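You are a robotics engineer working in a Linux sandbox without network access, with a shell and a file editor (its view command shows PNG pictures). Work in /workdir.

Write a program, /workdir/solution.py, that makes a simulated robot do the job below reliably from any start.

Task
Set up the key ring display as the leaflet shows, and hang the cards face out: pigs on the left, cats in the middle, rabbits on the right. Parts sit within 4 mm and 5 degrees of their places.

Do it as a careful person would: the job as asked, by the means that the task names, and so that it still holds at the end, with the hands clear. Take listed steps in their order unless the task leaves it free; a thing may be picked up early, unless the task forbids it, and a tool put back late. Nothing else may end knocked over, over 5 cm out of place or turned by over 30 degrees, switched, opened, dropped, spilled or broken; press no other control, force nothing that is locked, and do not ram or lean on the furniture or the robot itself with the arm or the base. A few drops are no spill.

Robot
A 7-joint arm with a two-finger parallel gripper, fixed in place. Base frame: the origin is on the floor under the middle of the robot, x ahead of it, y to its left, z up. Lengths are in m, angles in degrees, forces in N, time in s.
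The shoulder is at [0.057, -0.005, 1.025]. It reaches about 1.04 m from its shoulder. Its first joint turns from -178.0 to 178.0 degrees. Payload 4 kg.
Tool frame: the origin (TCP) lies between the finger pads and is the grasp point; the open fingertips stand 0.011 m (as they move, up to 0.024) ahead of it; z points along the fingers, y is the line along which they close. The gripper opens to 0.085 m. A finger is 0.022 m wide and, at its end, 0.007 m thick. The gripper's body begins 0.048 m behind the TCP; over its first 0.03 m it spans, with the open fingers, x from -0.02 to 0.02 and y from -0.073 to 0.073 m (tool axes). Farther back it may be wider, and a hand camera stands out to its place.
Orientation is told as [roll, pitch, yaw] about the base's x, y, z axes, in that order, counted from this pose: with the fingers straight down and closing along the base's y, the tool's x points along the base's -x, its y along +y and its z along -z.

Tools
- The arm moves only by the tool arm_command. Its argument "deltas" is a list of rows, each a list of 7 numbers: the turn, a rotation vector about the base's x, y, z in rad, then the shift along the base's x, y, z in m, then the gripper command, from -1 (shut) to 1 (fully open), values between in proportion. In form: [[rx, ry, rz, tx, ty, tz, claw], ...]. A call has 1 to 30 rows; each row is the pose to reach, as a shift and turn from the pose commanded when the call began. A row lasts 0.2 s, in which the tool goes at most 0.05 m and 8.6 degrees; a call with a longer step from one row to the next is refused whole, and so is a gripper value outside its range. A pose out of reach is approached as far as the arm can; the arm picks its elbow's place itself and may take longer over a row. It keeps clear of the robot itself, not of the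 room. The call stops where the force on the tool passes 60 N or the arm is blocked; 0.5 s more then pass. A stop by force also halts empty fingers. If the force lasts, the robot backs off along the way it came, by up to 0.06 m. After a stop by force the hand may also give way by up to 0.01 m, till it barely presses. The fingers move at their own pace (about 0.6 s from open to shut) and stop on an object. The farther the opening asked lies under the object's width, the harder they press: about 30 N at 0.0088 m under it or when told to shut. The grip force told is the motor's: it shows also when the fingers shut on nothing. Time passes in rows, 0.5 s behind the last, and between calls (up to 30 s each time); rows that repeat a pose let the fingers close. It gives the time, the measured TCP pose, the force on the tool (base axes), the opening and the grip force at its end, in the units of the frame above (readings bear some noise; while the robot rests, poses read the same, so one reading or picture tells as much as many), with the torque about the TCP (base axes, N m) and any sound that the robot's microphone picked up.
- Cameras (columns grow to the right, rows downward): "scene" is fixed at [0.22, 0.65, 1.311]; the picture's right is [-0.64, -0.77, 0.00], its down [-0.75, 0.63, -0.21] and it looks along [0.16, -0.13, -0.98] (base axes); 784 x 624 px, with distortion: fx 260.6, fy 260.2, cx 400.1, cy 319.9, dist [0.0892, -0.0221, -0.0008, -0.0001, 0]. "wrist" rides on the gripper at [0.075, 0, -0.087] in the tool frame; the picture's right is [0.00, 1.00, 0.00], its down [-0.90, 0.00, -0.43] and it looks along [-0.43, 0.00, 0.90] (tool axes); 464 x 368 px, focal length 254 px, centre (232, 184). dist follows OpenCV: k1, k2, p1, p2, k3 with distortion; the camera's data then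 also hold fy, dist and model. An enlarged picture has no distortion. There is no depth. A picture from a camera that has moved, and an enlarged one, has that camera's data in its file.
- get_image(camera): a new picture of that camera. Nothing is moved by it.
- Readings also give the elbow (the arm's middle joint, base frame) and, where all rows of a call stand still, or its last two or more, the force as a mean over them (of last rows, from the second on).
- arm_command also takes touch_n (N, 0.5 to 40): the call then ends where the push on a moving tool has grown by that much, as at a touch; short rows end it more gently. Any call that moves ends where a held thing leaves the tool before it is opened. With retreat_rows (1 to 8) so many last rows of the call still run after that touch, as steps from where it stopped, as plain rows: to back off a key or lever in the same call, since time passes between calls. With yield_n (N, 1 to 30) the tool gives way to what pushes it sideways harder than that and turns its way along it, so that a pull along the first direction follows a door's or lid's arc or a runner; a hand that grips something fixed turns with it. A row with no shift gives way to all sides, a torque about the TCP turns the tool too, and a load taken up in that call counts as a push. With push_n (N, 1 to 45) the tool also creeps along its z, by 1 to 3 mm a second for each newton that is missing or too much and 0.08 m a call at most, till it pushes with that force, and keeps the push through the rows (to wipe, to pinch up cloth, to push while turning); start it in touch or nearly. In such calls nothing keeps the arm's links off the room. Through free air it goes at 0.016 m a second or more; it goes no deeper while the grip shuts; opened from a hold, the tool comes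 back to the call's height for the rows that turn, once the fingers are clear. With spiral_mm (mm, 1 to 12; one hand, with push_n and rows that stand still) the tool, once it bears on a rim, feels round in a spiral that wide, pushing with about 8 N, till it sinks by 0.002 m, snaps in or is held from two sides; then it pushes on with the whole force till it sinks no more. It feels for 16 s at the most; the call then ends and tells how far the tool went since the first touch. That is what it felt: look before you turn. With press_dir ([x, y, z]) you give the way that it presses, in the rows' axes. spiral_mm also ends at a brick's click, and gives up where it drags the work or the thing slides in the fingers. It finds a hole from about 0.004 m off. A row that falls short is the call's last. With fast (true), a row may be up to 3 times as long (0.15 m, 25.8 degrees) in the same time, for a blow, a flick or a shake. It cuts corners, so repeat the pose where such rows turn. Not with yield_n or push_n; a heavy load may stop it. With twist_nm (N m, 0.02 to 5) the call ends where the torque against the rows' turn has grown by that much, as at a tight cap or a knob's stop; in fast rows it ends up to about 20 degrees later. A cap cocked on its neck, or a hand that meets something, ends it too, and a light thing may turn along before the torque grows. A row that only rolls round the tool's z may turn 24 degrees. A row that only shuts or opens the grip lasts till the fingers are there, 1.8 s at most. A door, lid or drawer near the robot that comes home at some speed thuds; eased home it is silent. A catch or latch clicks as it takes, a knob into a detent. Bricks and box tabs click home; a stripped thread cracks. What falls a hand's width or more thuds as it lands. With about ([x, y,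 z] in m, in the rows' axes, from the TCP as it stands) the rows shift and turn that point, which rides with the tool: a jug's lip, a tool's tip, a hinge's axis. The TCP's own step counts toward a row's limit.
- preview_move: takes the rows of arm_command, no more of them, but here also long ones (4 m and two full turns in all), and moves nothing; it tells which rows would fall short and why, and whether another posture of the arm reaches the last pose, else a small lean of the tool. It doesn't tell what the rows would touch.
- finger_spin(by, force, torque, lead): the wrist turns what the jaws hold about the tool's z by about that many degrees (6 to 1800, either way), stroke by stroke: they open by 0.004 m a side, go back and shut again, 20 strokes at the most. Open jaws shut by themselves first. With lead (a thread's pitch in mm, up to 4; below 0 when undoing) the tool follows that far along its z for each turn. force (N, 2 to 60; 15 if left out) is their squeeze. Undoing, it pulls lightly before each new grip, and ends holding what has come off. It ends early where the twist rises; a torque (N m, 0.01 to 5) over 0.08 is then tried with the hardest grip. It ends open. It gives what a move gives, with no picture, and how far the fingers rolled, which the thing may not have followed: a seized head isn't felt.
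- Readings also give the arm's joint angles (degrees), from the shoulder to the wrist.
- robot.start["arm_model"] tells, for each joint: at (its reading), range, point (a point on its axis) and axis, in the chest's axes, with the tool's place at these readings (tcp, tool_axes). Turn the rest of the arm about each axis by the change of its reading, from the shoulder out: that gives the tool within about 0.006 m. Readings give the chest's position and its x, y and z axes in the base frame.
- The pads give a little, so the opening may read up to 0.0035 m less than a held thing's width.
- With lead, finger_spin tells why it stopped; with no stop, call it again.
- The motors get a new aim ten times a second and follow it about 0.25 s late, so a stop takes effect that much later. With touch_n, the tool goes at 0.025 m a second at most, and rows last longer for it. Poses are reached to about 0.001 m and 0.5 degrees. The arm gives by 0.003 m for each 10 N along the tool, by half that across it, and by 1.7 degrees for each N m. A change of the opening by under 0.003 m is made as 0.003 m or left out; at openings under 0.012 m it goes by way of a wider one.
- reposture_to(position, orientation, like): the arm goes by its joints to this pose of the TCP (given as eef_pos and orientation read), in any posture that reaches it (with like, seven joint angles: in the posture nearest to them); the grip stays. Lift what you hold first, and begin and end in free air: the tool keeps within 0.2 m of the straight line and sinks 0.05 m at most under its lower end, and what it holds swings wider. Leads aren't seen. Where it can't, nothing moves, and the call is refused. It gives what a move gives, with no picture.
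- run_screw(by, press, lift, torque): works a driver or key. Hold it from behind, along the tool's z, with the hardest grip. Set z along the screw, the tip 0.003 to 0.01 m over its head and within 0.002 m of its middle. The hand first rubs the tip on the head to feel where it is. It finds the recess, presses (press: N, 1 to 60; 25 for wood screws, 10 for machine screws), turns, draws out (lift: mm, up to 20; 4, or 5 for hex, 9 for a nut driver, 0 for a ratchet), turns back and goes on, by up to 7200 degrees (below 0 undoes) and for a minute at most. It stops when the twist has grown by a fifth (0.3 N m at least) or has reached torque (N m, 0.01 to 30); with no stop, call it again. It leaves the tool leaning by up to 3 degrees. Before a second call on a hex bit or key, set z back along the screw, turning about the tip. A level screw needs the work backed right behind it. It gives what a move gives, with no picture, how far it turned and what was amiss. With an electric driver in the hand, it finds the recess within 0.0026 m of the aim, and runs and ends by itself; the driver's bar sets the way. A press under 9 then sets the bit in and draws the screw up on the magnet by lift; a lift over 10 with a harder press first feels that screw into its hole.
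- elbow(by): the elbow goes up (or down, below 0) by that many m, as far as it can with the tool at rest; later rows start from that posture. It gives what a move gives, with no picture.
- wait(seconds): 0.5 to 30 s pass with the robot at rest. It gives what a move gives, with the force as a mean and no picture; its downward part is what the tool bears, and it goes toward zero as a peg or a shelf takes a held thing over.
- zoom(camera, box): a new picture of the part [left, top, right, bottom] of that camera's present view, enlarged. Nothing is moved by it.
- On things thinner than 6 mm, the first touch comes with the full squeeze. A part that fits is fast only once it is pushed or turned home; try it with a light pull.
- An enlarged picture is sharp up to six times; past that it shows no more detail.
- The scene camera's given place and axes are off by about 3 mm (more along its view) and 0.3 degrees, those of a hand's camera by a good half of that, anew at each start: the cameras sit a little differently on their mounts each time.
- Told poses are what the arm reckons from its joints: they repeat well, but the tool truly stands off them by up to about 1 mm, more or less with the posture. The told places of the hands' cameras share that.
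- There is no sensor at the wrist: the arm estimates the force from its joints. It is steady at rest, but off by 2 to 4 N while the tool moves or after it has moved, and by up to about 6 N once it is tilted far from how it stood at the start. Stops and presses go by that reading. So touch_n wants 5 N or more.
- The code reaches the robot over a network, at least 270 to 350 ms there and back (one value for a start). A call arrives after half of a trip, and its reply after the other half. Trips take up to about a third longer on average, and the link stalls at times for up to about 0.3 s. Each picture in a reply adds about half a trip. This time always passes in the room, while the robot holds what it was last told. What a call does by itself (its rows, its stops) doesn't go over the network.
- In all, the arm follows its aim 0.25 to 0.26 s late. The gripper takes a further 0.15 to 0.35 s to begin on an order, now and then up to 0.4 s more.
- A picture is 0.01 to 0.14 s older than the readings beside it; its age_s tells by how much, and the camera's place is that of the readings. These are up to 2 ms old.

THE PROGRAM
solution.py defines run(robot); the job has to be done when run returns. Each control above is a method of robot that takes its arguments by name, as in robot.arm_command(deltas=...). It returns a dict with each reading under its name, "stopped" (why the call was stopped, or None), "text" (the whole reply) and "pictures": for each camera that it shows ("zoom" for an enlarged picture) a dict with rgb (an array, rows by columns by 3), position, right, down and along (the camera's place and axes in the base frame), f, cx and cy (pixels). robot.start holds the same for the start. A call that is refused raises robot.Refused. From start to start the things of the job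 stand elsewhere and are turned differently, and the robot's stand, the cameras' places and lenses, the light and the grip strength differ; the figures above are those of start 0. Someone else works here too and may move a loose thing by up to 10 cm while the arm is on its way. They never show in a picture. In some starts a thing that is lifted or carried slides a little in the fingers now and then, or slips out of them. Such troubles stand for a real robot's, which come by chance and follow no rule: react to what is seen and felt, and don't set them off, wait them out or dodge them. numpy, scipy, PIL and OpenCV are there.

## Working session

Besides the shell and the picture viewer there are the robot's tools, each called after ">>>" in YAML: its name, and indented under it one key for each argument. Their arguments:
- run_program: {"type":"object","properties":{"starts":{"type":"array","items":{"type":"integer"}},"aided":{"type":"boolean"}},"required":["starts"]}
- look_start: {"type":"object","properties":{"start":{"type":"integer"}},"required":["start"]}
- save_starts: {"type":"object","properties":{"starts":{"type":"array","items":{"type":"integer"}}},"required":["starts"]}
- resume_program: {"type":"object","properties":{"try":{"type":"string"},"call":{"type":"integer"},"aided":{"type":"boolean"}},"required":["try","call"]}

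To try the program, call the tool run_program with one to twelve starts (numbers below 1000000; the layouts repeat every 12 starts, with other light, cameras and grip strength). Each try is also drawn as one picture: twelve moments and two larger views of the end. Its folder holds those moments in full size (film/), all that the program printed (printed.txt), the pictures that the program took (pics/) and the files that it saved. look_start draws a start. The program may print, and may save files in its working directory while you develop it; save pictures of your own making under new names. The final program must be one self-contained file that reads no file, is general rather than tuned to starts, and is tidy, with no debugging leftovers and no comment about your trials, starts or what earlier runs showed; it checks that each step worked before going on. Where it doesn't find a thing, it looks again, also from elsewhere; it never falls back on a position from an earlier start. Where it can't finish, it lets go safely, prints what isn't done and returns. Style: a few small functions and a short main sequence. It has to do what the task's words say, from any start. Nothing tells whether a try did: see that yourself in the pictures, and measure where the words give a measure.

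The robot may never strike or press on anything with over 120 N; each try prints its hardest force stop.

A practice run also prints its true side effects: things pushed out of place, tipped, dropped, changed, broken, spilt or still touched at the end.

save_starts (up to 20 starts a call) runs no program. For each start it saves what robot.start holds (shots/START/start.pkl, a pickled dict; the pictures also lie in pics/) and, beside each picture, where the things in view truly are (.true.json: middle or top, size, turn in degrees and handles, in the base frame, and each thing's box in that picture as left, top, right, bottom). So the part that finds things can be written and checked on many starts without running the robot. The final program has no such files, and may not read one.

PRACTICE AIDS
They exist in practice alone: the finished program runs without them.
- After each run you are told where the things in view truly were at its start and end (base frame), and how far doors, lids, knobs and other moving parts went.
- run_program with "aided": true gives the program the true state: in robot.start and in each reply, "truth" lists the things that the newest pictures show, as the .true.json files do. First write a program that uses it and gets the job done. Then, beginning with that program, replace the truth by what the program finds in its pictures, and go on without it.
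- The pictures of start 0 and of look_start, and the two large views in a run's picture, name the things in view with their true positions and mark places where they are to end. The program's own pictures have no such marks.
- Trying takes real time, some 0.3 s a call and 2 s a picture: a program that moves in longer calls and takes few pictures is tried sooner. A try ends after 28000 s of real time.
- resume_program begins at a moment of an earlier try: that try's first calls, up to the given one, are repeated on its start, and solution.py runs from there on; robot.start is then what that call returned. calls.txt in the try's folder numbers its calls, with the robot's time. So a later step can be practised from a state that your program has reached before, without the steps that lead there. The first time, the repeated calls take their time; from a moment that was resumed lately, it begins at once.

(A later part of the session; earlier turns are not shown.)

```bash
cd /workdir; wc -l src/*
```

```text
   184 src/a_geometry.py
   101 src/b_kinematics.py
   208 src/c_motion.py
   107 src/d_shapes.py
   143 src/e_kit.py
   303 src/f_vision.py
   209 src/g_bench.py
   114 src/h_camera.py
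   314 src/i_plan.py
   388 src/j_look.py
   335 src/k_handle.py
   110 src/l_job.py
  2516 total
06:35 run 068 = normal aided 35..44
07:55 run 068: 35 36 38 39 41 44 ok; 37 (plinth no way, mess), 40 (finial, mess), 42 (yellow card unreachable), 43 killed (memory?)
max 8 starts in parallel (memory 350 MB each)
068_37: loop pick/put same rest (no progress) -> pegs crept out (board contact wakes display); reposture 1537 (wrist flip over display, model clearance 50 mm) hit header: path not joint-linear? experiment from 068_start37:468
```

```bash
cd /workdir; cat src/c_motion.py
```

```text
# ---------------------------------------------------------------- moving the arm

FLIP = np.diag([-1.0, 1, -1])
BERTH = 25 * MM


def between(first, last, degrees=3):
    """Postures along the straight way in joint space."""
    return np.linspace(first, last, int(np.abs(last - first).max() / degrees) + 2)


def swings_wide(first, last):
    """Whether the tool strays too far from the straight line for one reposture."""
    way = origin(links(between(first, last))[2])
    aside = norm(way - np.linspace(way[0], way[-1], len(way)), axis=1).max()
    return aside > 0.12 or way[:, 2].min() < min(way[0, 2], way[-1, 2]) - 0.03


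def straying(points, ends, rein, brink):
    """The ways to these points from where a carried thing should be: within rein of the line between two ends, and
    not much nearer to the bench's front edge than they are, or than the brink (a frame whose y points away from it)."""
    line = ends[1] - ends[0]
    off = points - ends[0] - np.clip((points - ends[0]) @ line / (line @ line + 1e-9), 0, 1)[:, None] * line
    over = (np.append(ends, [origin(brink)], 0) @ brink[:3, 1]).min() - max(rein - 0.06, 0) / 4 - points @ brink[:3, 1]
    return unit(off) * np.clip(norm(off, axis=1, keepdims=True) - rein, 0, 0.15) - np.clip(over, 0, 0.15)[:, None] * brink[:3, 1]


def reined(joints, *bounds):
    """Postures like these in which the TCP does not stray."""
    for _ in range(4):
        points = origin(links(joints[:, None] + np.eye(8, 7, -1))[2])
        joints = joints - (straying(points[:, 0], *bounds)[:, None] @ np.linalg.pinv(points[:, 1:] - points[:, :1], 0.02))[:, 0]
    return joints


class Arm:
    """The robot with its last readings, the opening asked of its fingers, and what it holds at which pose in the tool."""

    def __init__(self, robot):
        self.robot, self.asked, self.gripped, self.held, self.hold, self.brink = robot, OPEN, 0, None, EYE, EYE
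        self.note(robot.start)

    def take(self, thing):
        self.held, self.hold = thing, inv(self.tool) @ thing.pose

    def boxes(self):
        """The hand and what it holds, in the tool frame."""
        return np.concatenate([hand_boxes(self.width), self.hold @ self.held.kind.shape.boxes if self.held else NO_BOXES])

    def screens(self):
        """What of the hand and its load hides things from its camera, in the tool frame."""
        return np.concatenate([hand_screens(self.width), self.hold @ self.held.kind.shape.screens if self.held else NO_BOXES])

    def locate(self, tool):
        self.tool = tool
        if self.held:
            self.held.pose = tool @ self.hold

    def note(self, reply):
        rotation = Rotation.from_euler("xyz", reply["orientation"], degrees=True).as_matrix()
        self.locate(pose(rotation @ FLIP, reply["eef_pos"]))
        self.joints, self.width, self.reply = np.array(reply["joint angles"]), reply["width"], reply
        if self.held and self.width < self.gripped - 3.5 * MM:
            self.held.lost, self.held = True, None
            raise Slipped("a thing slipped out of the fingers")
        return reply["stopped"]

    def rows(self, steps, openings=None, **options):
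        openings = np.full(len(steps), self.asked) if openings is None else openings
        self.asked, claws = openings[-1], np.clip(2 * np.array(openings) / OPEN - 1, -1, 1)
        return self.note(self.robot.arm_command(deltas=np.column_stack([steps, claws]).tolist(), **options))

    def fingers(self, opening):
        self.rows(np.zeros((4, 6)), [opening] * 4)

    def follow(self, poses, **options):
        """Go through these poses, one a row. Gives the reason if the move was stopped."""
        last = self.tool
        for first in range(0, len(poses), 30):
            part = poses[first:first + 30]
            stopped, last = self.rows(step_between(last, part), **options), part[-1]
            if stopped:
                return stopped

    def line(self, goal, pace=0.025, **options):
        return self.follow(straight(self.tool, goal, pace), **options)

    def go(self, goal, pace=0.025):
        """Go straight through free air, and make sure of having arrived."""
        for _ in range(2):
            if self.line(goal, pace):
                raise Trouble("the arm met something")
            distance, angle = apart(self.tool, goal)
            if distance < 1.5 * MM and angle < 1:
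                return
        if distance > 3 * MM or angle > 2:
            raise Trouble("the arm fell short of a pose")

    def feel(self, goal, way, pace, force=6):
        """Come to the goal along a direction, unless something is in the way: a touch that is felt twice in the
        same spot. Gives whether the way was free."""
        left = np.inf
        for _ in range(5):
            before, left = left, (origin(goal) - origin(self.tool)) @ way
            if before - left < MM or before < np.inf and left < 3 * MM:
                break
            if not self.follow(straight(shift(-left * way) @ goal, goal, pace), touch_n=force):
                return True
            pace = min(pace, 2 * MM)
        return False

    def bodies(self, joints):
        return np.concatenate([links(joints)[2][:, None] @ self.boxes(), arm_boxes(joints)], 1)

    def stops(self, goal, obstacles, rein):
        """Free postures round the way to a goal, those with the least detour first."""
        ends = np.array([self.joints, goal])
        stops = ends[0] + np.clip(rng.uniform(-0.3, 1.3, (300, 1)), 0, 1) * (goal - ends[0])
        stops += rng.normal(size=(300, 7)) * rng.uniform(3, 35, (300, 1)) * [0.5, 0.7, 0.5, 0.7, 0.7, 0.7, 0.7]
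        stops = reined(stops, origin(links(ends)[2]), 0.6 * rein, self.brink)
        stops = stops[(np.abs(stops) < JOINT_LIMITS).all(1) & (stops[:, 3] > 10)]
        stops = stops[clearance(self.bodies(stops), obstacles) > BERTH]
        detour = sum(norm(stops - end, axis=1) + 400 * apart(links(stops)[2], links(end)[2])[0] for end in ends)
        return stops[np.argsort(detour)]

    def route(self, goal, obstacles, rein):
        """Postures from here to the goal with free straight ways between them, or None. The ways keep a berth from
        each obstacle as wide as their ends do, keep the TCP from straying, and shun the posture
        with both shoulder and wrist stretched straight."""
        ends = np.array([self.joints, goal])
        bodies, bent = self.bodies(ends), min(np.hypot(ends[:, 1], ends[:, 5]).min(), 25) - 3
        grace, line = [BERTH - clearance(bodies, [obstacle], BERTH).min() for obstacle in obstacles], origin(links(ends)[2])

        def free(joints):
            return (np.hypot(joints[:, 1], joints[:, 5]).min() > bent
                    and np.abs(straying(origin(links(joints[::2])[2]), line, rein, self.brink)).max() < MM
                    and clearance(self.bodies(joints), obstacles, BERTH, grace).min() > BERTH - 3 * MM)

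        def joined(ways, stop):
            """The first of these ways, or one that ends near the stop, led on to the stop; None if none is free."""
            near = sorted(ways[1:], key=lambda way: norm(way[-1] - stop) + 15 * len(way))
            return next((way + [stop] for way in ways[:1] + near[:2] if free(between(way[-1], stop))), None)

        leaving, arriving = [[self.joints]], [[goal]]
        if clearance(bodies[1:], obstacles)[0] < 5 * MM:
            return None
        if joined(leaving, goal):
            return [goal]
        for _ in range(3):
            for stop in self.stops(goal, obstacles, rein)[::2]:
                out, back = joined(leaving, stop), joined(arriving, stop)
                if out and back:
                    return out[1:] + back[-2::-1]
                leaving, arriving = leaving + [out] * bool(out), arriving + [back] * bool(back)

    def reposture(self, joints, splits=3):
        """Go by the joints, in halves where the way is too curved for one go."""
        if not (splits and swings_wide(self.joints, joints)):
            tool = links(joints)[2]
            with warnings.catch_warnings():
                warnings.simplefilter("ignore")
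                angles = Rotation.from_matrix(tool[:3, :3] @ FLIP).as_euler("xyz", degrees=True)
            try:
                if self.note(self.robot.reposture_to(position=origin(tool).tolist(), orientation=angles.tolist(),
                                                     like=joints.tolist())):
                    raise Trouble("the arm met something on its way")
                return True
            except self.robot.Refused:
                splits = min(splits, 2)
        return splits and self.reposture((self.joints + joints) / 2, splits - 1) and self.reposture(joints, splits - 1)

    def clear_of(self, tool, obstacles):
        """A pose with room all round, as near to this one as a straight way out leads."""
        ways = unit(np.array([Z, -tool[:3, 2], Z - tool[:3, 2], *(rng.normal(size=(30, 3)) + Z - tool[:3, 2])]))
        lengths = np.arange(13) * 0.01
        tools = (shift(ways[:, None] * lengths[:, None]) @ tool).reshape(-1, 1, 4, 4)
        room = clearance(tools @ self.boxes(), obstacles, 1.5 * BERTH).reshape(len(ways), -1)
        if room[0, 0] > BERTH:
            return tool
        worth = room - 0.1 * lengths - 0.004 * np.minimum(efforts(tools)[1].min(1), 99).reshape(room.shape)
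        worth[np.minimum.accumulate(room, 1) < room[0, 0] - MM] = -np.inf
        return tool if worth.max() < worth[0, 0] + 3 * MM else tools[worth.argmax(), 0]

    def leave(self, obstacles):
        if (outside := self.clear_of(self.tool, obstacles)) is not self.tool:
            self.line(outside, 0.012)

    def reach(self, goal, obstacles, then=(), like=None):
        """Go round the obstacles to a pose, in a posture from which straight moves reach the poses in then, and
        like the one given. What the hand holds is carried near the straight line. Gives whether there is a way."""
        self.leave(obstacles)
        reins = [(0.09, 2), (0.18, 2), (0.3, 3)] * bool(self.held) + [(2.0, 5)]
        for entry, (rein, count) in itertools.product((self.clear_of(goal, obstacles), goal), reins):
            (joints,), (cost,) = efforts(np.array([[entry, goal, *then]]), obstacles)
            cost += swing(joints, self.joints if like is None else like)
            for best in np.argsort(cost)[:min(count, np.isfinite(cost).sum())]:
                stops = self.route(reaching(entry, joints[best]), np.concatenate([obstacles, STAND]), rein)
                if stops and all(self.reposture(stop) for stop in stops):
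                    if entry is not goal:
                        self.go(goal, 0.012)
                    return True
        return False

    def travel(self, goal, obstacles, then=(), like=None):
        if not self.reach(goal, obstacles, then, like):
            raise Trouble("the arm found no way")
```

```bash
cd /workdir; cat src/i_plan.py
```

```text
# ---------------------------------------------------------------- places

@dataclass(eq=False)
class Place:
    """A pose for a part: the way out of it, how deep the part is in, the mouths (holder, point) it goes into, and how
    it sags once let go. As drawn, it is told in the axes of its base, and a holder is the place of an earlier part."""
    kind: Kind
    pose: np.ndarray
    out: np.ndarray = field(default_factory=Z.copy)
    depth: float = 0.0
    mouths: list = field(default_factory=list)
    base: Kind = PLINTH
    drawn: "Place" = None
    risk: float = 0.0
    sag: np.ndarray = field(default_factory=EYE.copy)

    @property
    def rest(self):
        return self.pose @ self.sag

    def points(self):
        return np.array([origin(holder.pose @ shift(point)) for holder, point in self.mouths])

    def way(self, *gaps):
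        """Poses of the part when it is out of the mouth by these gaps."""
        return shift((self.depth + np.array(gaps))[:, None] * self.out) @ self.pose

    def turned_like(self, T):
        """Of the poses that are the same as this one, the nearest to T."""
        poses = self.pose @ self.kind.same
        return poses[apart(poses, T)[1].argmin()]

    def has(self, thing, roughly=False):
        distance, angle = (8 * MM, 15) if roughly or self.kind in CARDS else (5 * MM, 9)
        off, askew = apart(self.rest @ self.kind.same, thing.pose)
        return thing.kind is self.kind and ((off < distance) & (askew < angle + 7.5 * (len(self.kind.same) > 1))).any()


def sagging(out=0.0, aside=0.0):
    """How a peg lies in its hole: the lower the more mm it is out, and so many degrees aside."""
    return at(y=-0.4, z=-13) @ turn(X, 6 + 1.5 * out) @ turn(Y, aside) @ at(z=13 + out)


def leaflet_steps():
    """The parts' places on the plinth in the leaflet's order; a mouth names the step that set its holder."""
    steps = [Place(PLINTH, EYE)]
    posts = [Place(POST, at(s * 110, 12.5, 102) @ turn(Z, 90 + 90 * s), Z, 24 * MM, [(steps[0], (s * 110, 12.5, 15))])
             for s in (-1, 1)]
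    grooves = [(post, (s * 103, 12.5, 213)) for s, post in zip((-1, 1), posts)]
    panels = [Place(PANEL, at(0, 12.5, foot + 42), Z, (213 - foot) * MM, grooves) for foot in (15, 99)]
    steps += [*posts, *panels, Place(HEADER, at(0, 12.5, 209), Z, 30 * MM, grooves)]
    steps += [Place(FINIAL, at(s * 114.5, 12.5, 225.8), Z, 8.2 * MM, [(post, (s * 114.5, 12.5, 213))])
              for s, post in zip((-1, 1), posts)]
    for panel, height in zip(panels, (85, 169)):
        holes = at(np.array(COLUMNS), 5, height) @ turn(X, 78)
        pegs = [Place(PEG, hole @ at(z=13), hole[:3, 2], 12 * MM, [(panel, origin(hole) / MM)], sag=sagging()) for hole in holes]
        tips = [peg.rest @ at(z=25) @ turn(X, -4.7) for peg in pegs]
        steps += pegs + [Place(kind, shift(origin(tip @ at(z=-21))) @ turn(X, 3) @ at(z=-26.3), tip[:3, 2], 22.8 * MM,
                               [(peg, origin(tip) / MM)], sag=at(z=-1)) for kind, peg, tip in zip(CARDS, pegs, tips)]
    return steps


def slots(kind):
    """The places for a kind of part in its holder. A board that fills its slot's length is hard to get back in."""
    holder, poses, depth = SLOTS[kind]
    top = origin(holder.shape.boxes[0])[2] * 2
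    return [Place(kind, T, Z, depth * MM, [(Place(holder, EYE), (origin(T) * [1, 1, 0] + top * Z) / MM)], holder,
                  risk=3 if holder is RACK and T[2, 2] > 0.9 else 0.3) for T in poses]


SPOTS = products(at(x=np.arange(-400, 401, 25)), at(y=np.arange(-130, 131, 26)))
STEPS = leaflet_steps()
STORES = [place for kind in SLOTS for place in slots(kind)]


def located(bench, drawn):
    """A drawn place as its base now stands, moved to where its mouths have been seen."""
    base = level(bench.one(drawn.base).pose)
    place = replace(drawn, pose=base @ drawn.pose, out=base[:3, :3] @ drawn.out, mouths=[], drawn=drawn)
    holders = [bench.placed.get(earlier) if earlier.mouths else bench.one(earlier.kind) for earlier, _ in drawn.mouths]
    if holders and None not in holders:
        points = np.array([point for _, point in drawn.mouths]) * MM
        place.mouths = [(holder, origin(inv(earlier.rest) @ shift(point)))
                        for holder, (earlier, _), point in zip(holders, drawn.mouths, points)]
        seen, points = place.points(), apply(base, points)
        twist = turn(Z, heading(seen[-1] - seen[0]) - heading(points[-1] - points[0]))
        place.pose = shift(seen.mean(0)) @ twist @ shift(-points.mean(0)) @ place.pose
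    return place


def places_for(bench, kind, drawn):
    return [located(bench, place) for place in drawn if place.kind is kind and bench.all(place.base)]


def place_of(bench, thing):
    """Where a thing is, and how it comes out of there."""
    for place in places_for(bench, thing.kind, STEPS[1:] + STORES):
        sunk = (origin(thing.pose) - origin(place.pose)) @ place.out
        if -0.01 < sunk < place.depth and any(Place(thing.kind, shift(sunk * place.out) @ place.pose @ T).has(thing, True)
                                              for T in thing.kind.alike):
            upright = thing.pose[:3, :3] @ np.round(place.out @ thing.pose[:3, :3])
            return replace(place, pose=thing.pose, out=upright if place.out[2] > 0.9 else place.out, depth=place.depth - sunk)
    lifts = np.arange(25) * 0.01
    clear = clearance(shift(lifts[:, None] * Z)[:, None] @ thing.boxes, bench.boxes(thing)) > -3 * MM
    return Place(thing.kind, thing.pose, depth=lifts[clear.argmax()])


def topples(kind, T):
    """Whether a thing that is let go on the board at this pose falls over: a card that leans back sinks onto its back."""
    return kind in CARDS and -0.9 < T[2, 1] < -0.2


def landing(kind, T, share=1.0):
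    """Where a thing that is let go on the board comes to lie, or is after that share of its way there."""
    if not topples(kind, T):
        return T
    foot = T @ at(z=-38 * np.sign(T[2, 2]))
    return nudged(foot, share * step_between(foot, facing(np.cross(Z, T[:3, 0]), T[:3, 0], origin(foot)))) @ inv(foot) @ T


def rests(bench, thing, shunned=NO_BOXES):
    """Free places where a thing can be put down for a while: in its holder, or on the board."""
    shunned = np.concatenate([shunned, [shift(origin(tool)) @ box(40, 40, (-100, 0)) for tool in bench.failures[-2:]] or NO_BOXES])
    kind, others = thing.kind, np.concatenate([bench.boxes(thing), shunned])
    places = [place for place in places_for(bench, kind, STORES * (kind not in CARDS))
              if clearance(place.pose @ kind.shape.boxes[None],
                           np.concatenate([bench.boxes(thing, place.mouths[0][0]), shunned]))[0] > 4 * MM]
    spots = bench.frame @ SPOTS
    for (lie, risk), yaw in itertools.product(RESTING[kind], range(0, 360, 90)):
        lie = shift(-Z * lowest(kind.shape, lie)) @ turn(Z, yaw) @ lie
        bodies = (spots @ landing(kind, lie))[:, None] @ kind.shape.boxes
        on_board = within(bench.frame @ box(870, 320, 2000), apply(bodies[:, 0], CORNERS)).all(1)
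        room = clearance(bodies, others, 0.06) * on_board
        worth = room + (room > 0.012) - 0.1 * np.abs(norm((origin(spots) - SHOULDER)[:, :2], axis=1) - 0.5)
        worth += 0.3 * np.minimum(origin(SPOTS)[:, 1] + 0.08, 0)
        places += [Place(kind, spots[k] @ lie, risk=risk) for k in [worth.argmax()] if room[k] > 0.012]
    return places


# ---------------------------------------------------------------- grips

PLAY = 7 * MM
REGRIP = 1.0


@dataclass(eq=False)
class Grip:
    """A tool pose in a part's axes, the part's width between the fingers, and how poor a hold that is."""
    pose: np.ndarray
    width: float
    flaw: float


def grips(kind, width, closing, pinches, bite, flaw=0.0, lever=0.0, step=15, past=None):
    """Grips across a part from all round the closing axis, with the fingertips bite mm past each pinch point, or
    with their leading corner past mm behind the part's xz plane. A pinch far off the middle is poorer by lever."""
    across = facing(np.roll(closing, 1), np.roll(closing, 2)) @ HALF_TURNS[[0] if len(kind.same) > 1 else [0, 3]]
    found = []
    for pinch, way in itertools.product(pinches, products(turn(closing, np.arange(0.0, 360, step)), across)):
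        T = at(*pinch) @ way @ shift(Z * (bite * MM - fingertip(width * MM)))
        if past is not None:
            T = at(y=np.sign(way[1, 2] + 1e-6) * (past - 11 * abs(way[1, 0]))) @ T
        found.append(T)
    room = clearance(np.array(found)[:, None] @ hand_boxes(width * MM)[4:], kind.shape.boxes)
    return [Grip(T, width * MM, flaw + lever * norm(origin(T @ shift(Z * 0.012)))) for T, free in zip(found, room) if free > 0]


def along(axis, values, base=(0, 0, 0)):
    return [np.array(base) + axis * value for value in values]


def card_grips(kind):
    return (grips(kind, 46, X, along(Z, (-22, -8, 6, 20)), 0, 0.8, 5, past=1.4)
            + grips(kind, 46, X, along(Z, (-22, -8, 6, 20)), 0, 0.3, 5, past=4.5)
            + grips(kind, 46, X, along(Z, (-20, -5, 10, 22)), 0, 0.0, 5, past=8)
            + grips(kind, 76, Z, along(X, (-8, 8)), 0, 2.0, past=1.4) + grips(kind, 76, Z, along(X, (-8, 8)), 0, 1.5, past=5)
            + grips(kind, 2.3, Y, along(X, (-12, 0, 12), 28 * Z), 4, 1.0, step=30))


GRIPS = {
    POST: (grips(POST, 30, Y, along(Z, (-90, -45, 0, 25, 50, 75, 95)), 8, 0, 12)
           + grips(POST, 30, X, along(Z, (-90, 0, 50, 95)), 8, 1, 12)),
    PANEL: (grips(PANEL, 15, Y, along(X, range(-60, 61, 15), 28 * Z), 6, 0, 12, step=10)
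            + grips(PANEL, 15, Y, itertools.product((-84, 84), [0], (-22, 22)), 6, 1.5, 12)
            + grips(PANEL, 84, Z, along(X, range(-60, 61, 30)), 0, 4, 12, past=5)),
    HEADER: (grips(HEADER, 15, Y, [(x, 0, z) for x in range(-75, 76, 25) for z in (-12, 12)], 6, 0, 12)
             + grips(HEADER, 52, Z, along(X, range(-90, 91, 30)), 0, 0.5, 12, past=6)
             + grips(HEADER, 52, Z, along(X, range(-60, 61, 30)), 0, 1.5, 12, past=2.5)),
    FINIAL: (grips(FINIAL, 21.2, Y, [(0, 0, 0)], 6) + grips(FINIAL, 21.2, Y, [(0, 0, 3)], 6.5, 0.4)
             + grips(FINIAL, 35.2, Z, along(X, (-5, 0, 5), -3.4 * Z), 7, 4, step=360)),
    PEG: (grips(PEG, 8, Y, along(Z, [17]), 1) + grips(PEG, 8, Y, along(Z, (0, 13)), 4, 3)
          + grips(PEG, 50, Z, along(X, (-8, 0, 8)), 3.5, 6, step=360)),
    **{kind: card_grips(kind) for kind in CARDS}}
# How a part may be put down on the board, and how risky that is.
RESTING = {POST: [(turn(Y, -90), 0), (EYE, 0.3)], FINIAL: [(FINIAL.lies[1], 1.5)], PEG: [(FRONT, 1.5)],
           PANEL: [(EYE, 1)], HEADER: [(EYE, 0.3), (turn(Y, 90), 1), (turn(Y, -90), 1)],
           **{kind: list(zip(turn(X, np.array([104, -90, -18, -162])), (0.5, 0, 0.3, 0.5))) for kind in CARDS}}


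@dataclass
class Handling:
    """How many mm under its width a thing is gripped and past its seat it is pressed, by how many mm the empty hand
    draws back and the thing is lifted out, and how far a look may correct its pose in the fingers (degrees about, and
    mm along: the way across the line of sight, the fingers' closing line, and the line of sight)."""
    squeeze: float = 9
    press: float = 3
    back: float = 70
    lift: float = 40
    doubt: tuple = (0.3, 0.4, 0.3, 1, 0.4, 1)


HANDLING = {PLINTH: Handling(), POST: Handling(), PANEL: Handling(), HEADER: Handling(),
            FINIAL: Handling(6, 2.5, doubt=(0.1, 0.05, 0.1, 0.8, 0.3, 0.15)), PEG: Handling(doubt=(0.3, 0.4, 0.3, 0.8, 0.3, 0.15)),
            **{kind: Handling(5, 0.3, 45, 26, (3, 0.4, 3, 1, 0.4, 1)) for kind in CARDS}}


def hand_way(place, tools):
    """For tool poses at a place: those with the empty hand drawn back, and those with the part lifted out."""
    handling = HANDLING[place.kind]
    back = tools[:, None] @ at(z=-handling.back * np.array([0, 0.2, 0.5, 1]))
    return back, place.way(0.01, handling.lift * MM) @ inv(place.pose) @ tools[:, None]


@dataclass
class Options:
    """For each grip, its tool poses at a place; for each of those, the arm's postures and their costs (inf: not possible)."""
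    tools: np.ndarray
    joints: np.ndarray
    costs: np.ndarray

    def best(self, near=None):
        """For each grip the least cost, and its tool pose and posture. Swinging from the postures near costs too."""
        costs = self.costs + (0 if near is None else swing(self.joints, np.reshape(near, (-1, 1, 1, 7))))
        pick = np.arange(len(costs)), *np.unravel_index(costs.reshape(len(costs), -1).argmin(1), costs.shape[1:])
        return costs[pick], self.tools[pick[:2]], self.joints[pick]


def hand_costs(bench, thing, place, tools, widths, placing):
    """How near the hand comes to other things with these tool poses at a place, as a cost (inf: it doesn't fit)."""
    sunk = min(clearance(place.pose @ place.kind.shape.boxes[None], bench.ground())[0], 0)
    ground, others = np.concatenate([shift(Z * sunk) @ bench.ground(), bench.frame @ WALLS, STAND]), bench.boxes(thing)
    fall = landing(place.kind, place.pose, np.linspace([0], [1], 7)) if placing and topples(place.kind, place.pose) else NO_BOXES
    around, cost = np.concatenate([others, products(fall, place.kind.shape.boxes)]), np.zeros(len(tools))
    for width in np.unique(widths):
        these = np.flatnonzero(widths == width)
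        back, lifted = hand_way(place, tools[these])
        for poses, opening, boxes, least in ((back[:, :1], width, ground, -1.2 * MM), (back, width + PLAY, around, 0.8 * MM),
                                             (lifted, width, others, 2 * MM), (back[:, :1], width + PLAY, ground, -1.2 * MM)):
            left = np.isfinite(cost[these])
            bodies = poses[left][:, :, None] @ hand_boxes(opening)
            room = clearance(bodies.reshape(-1, poses.shape[1] * bodies.shape[2], 4, 4), boxes, 6 * MM)
            cost[these[left]] += np.where(room < least, np.inf, (6 * MM - room) * (80 if boxes is ground else 150))
    return cost


def blocked(bench, thing, place):
    """Whether a loose thing lies in the way to a place in the display."""
    bodies = products(place.way(0.01, -place.depth / 2, -place.depth), place.kind.shape.boxes)
    return place.drawn in STEPS and clearance(bodies[None], bench.boxes(thing, *bench.placed.values()))[0] < MM


def options(bench, camera, thing, place, choices, placing):
    """The ways of using each grip at a place. At the end of the reach a board may be taken with a lean of the
    hand, which it follows as the fingers close."""
    leans = np.array([0.0, -8, 8] if place.kind in (PANEL, HEADER) and not placing else [0.0])
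    tools = products(place.pose, place.kind.same)[None, :, None] @ np.array([grip.pose for grip in choices])[:, None, None]
    tools = (tools @ at(z=10) @ turn(X, leans) @ at(z=-10)).reshape(-1, 4, 4)
    widths, cost = np.repeat([[grip.width, grip.flaw / 2] for grip in choices], len(tools) // len(choices), 0).T
    cost += np.resize((10 if place.mouths else 2) * (leans != 0), len(cost))
    possible = (norm(origin(tools @ shift(-HAND * Z)) - SHOULDER, axis=1) < 0.731) & (tools[:, 2, 2] < 0.1)
    these = np.flatnonzero(possible & (not placing or not blocked(bench, thing, place)))
    cost[these] += hand_costs(bench, thing, place, tools[these], widths[these], placing)
    these = these[np.isfinite(cost[these])]
    for failure in bench.failures * bool(len(these)):
        distance, angle = apart(tools[these], failure)
        cost[these] += 1.5 * (distance < 0.015) * (angle < 18)
    joints, strain = np.zeros((len(tools), 2 * len(SWIVELS), 7)), np.full((len(tools), 2 * len(SWIVELS)), np.inf)
    if len(these):
        ends = np.concatenate([way[:, [-1, 0]] for way in hand_way(place, tools[these])], 1)
        joints[these], strain[these] = efforts(ends, bench.obstacles(thing))
    if placing and place.mouths:
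        screens = bench.boxes(thing, part="screens")
        for k in np.flatnonzero(np.isfinite(strain).any(1)):
            cost[k] += blindness(camera, place, tools[k], widths[k], screens)
    return Options(*(table.reshape(len(choices), -1, *table.shape[1:]) for table in (tools, joints, cost[:, None] + strain)))


def blindness(camera, place, tool, width, screens):
    """How poorly the camera will see the mouths of a place, and the end of the part that goes in."""
    mouths = place.points()
    lifted = place.way(0.015)[0] @ inv(place.pose) @ tool
    eye, ends = origin(lifted @ camera.lens), mouths + 0.015 * place.out
    slant = np.degrees(np.arccos(unit(eye - mouths) @ place.out))
    outside = (np.abs(camera.pixels(lifted, mouths) - camera.size / 2) > camera.size / 2 - 15).any(1)
    covered = hidden(eye, ends, lifted @ hand_screens(width)) | hidden(eye, mouths + 2 * MM * place.out, screens)
    return (2 * outside + covered + 0.04 * np.maximum(np.abs(slant - 45) - 15, 0)).mean()


def stages(bench, camera, thing, goals, between):
    """The cost of going on from each place (the goals first); and for each grip that of going on with it, and the
    arm's posture at the next place."""
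    def best_at(place):
        return options(bench, camera, thing, place, GRIPS[thing.kind], True).best()[::2]

    arriving, postures = map(np.array, zip(*[best_at(place) for place in goals + between]))
    leaving = np.array([best_at(Place(thing.kind, landing(thing.kind, place.pose)))[0] if topples(thing.kind, place.pose) else costs
                        for place, costs in zip(goals + between, arriving)])
    risks = np.array([place.risk for place in goals + between])
    further = risks + np.repeat([0, np.inf], [len(goals), len(between)])
    for _ in range(3):
        onward = (arriving + further[:, None]).min(0)
        further[len(goals):] = (risks + REGRIP + (leaving + onward).min(1))[len(goals):]
    onward = arriving + further[:, None]
    return further, onward.min(0), postures[onward.argmin(0), np.arange(onward.shape[1])]
```

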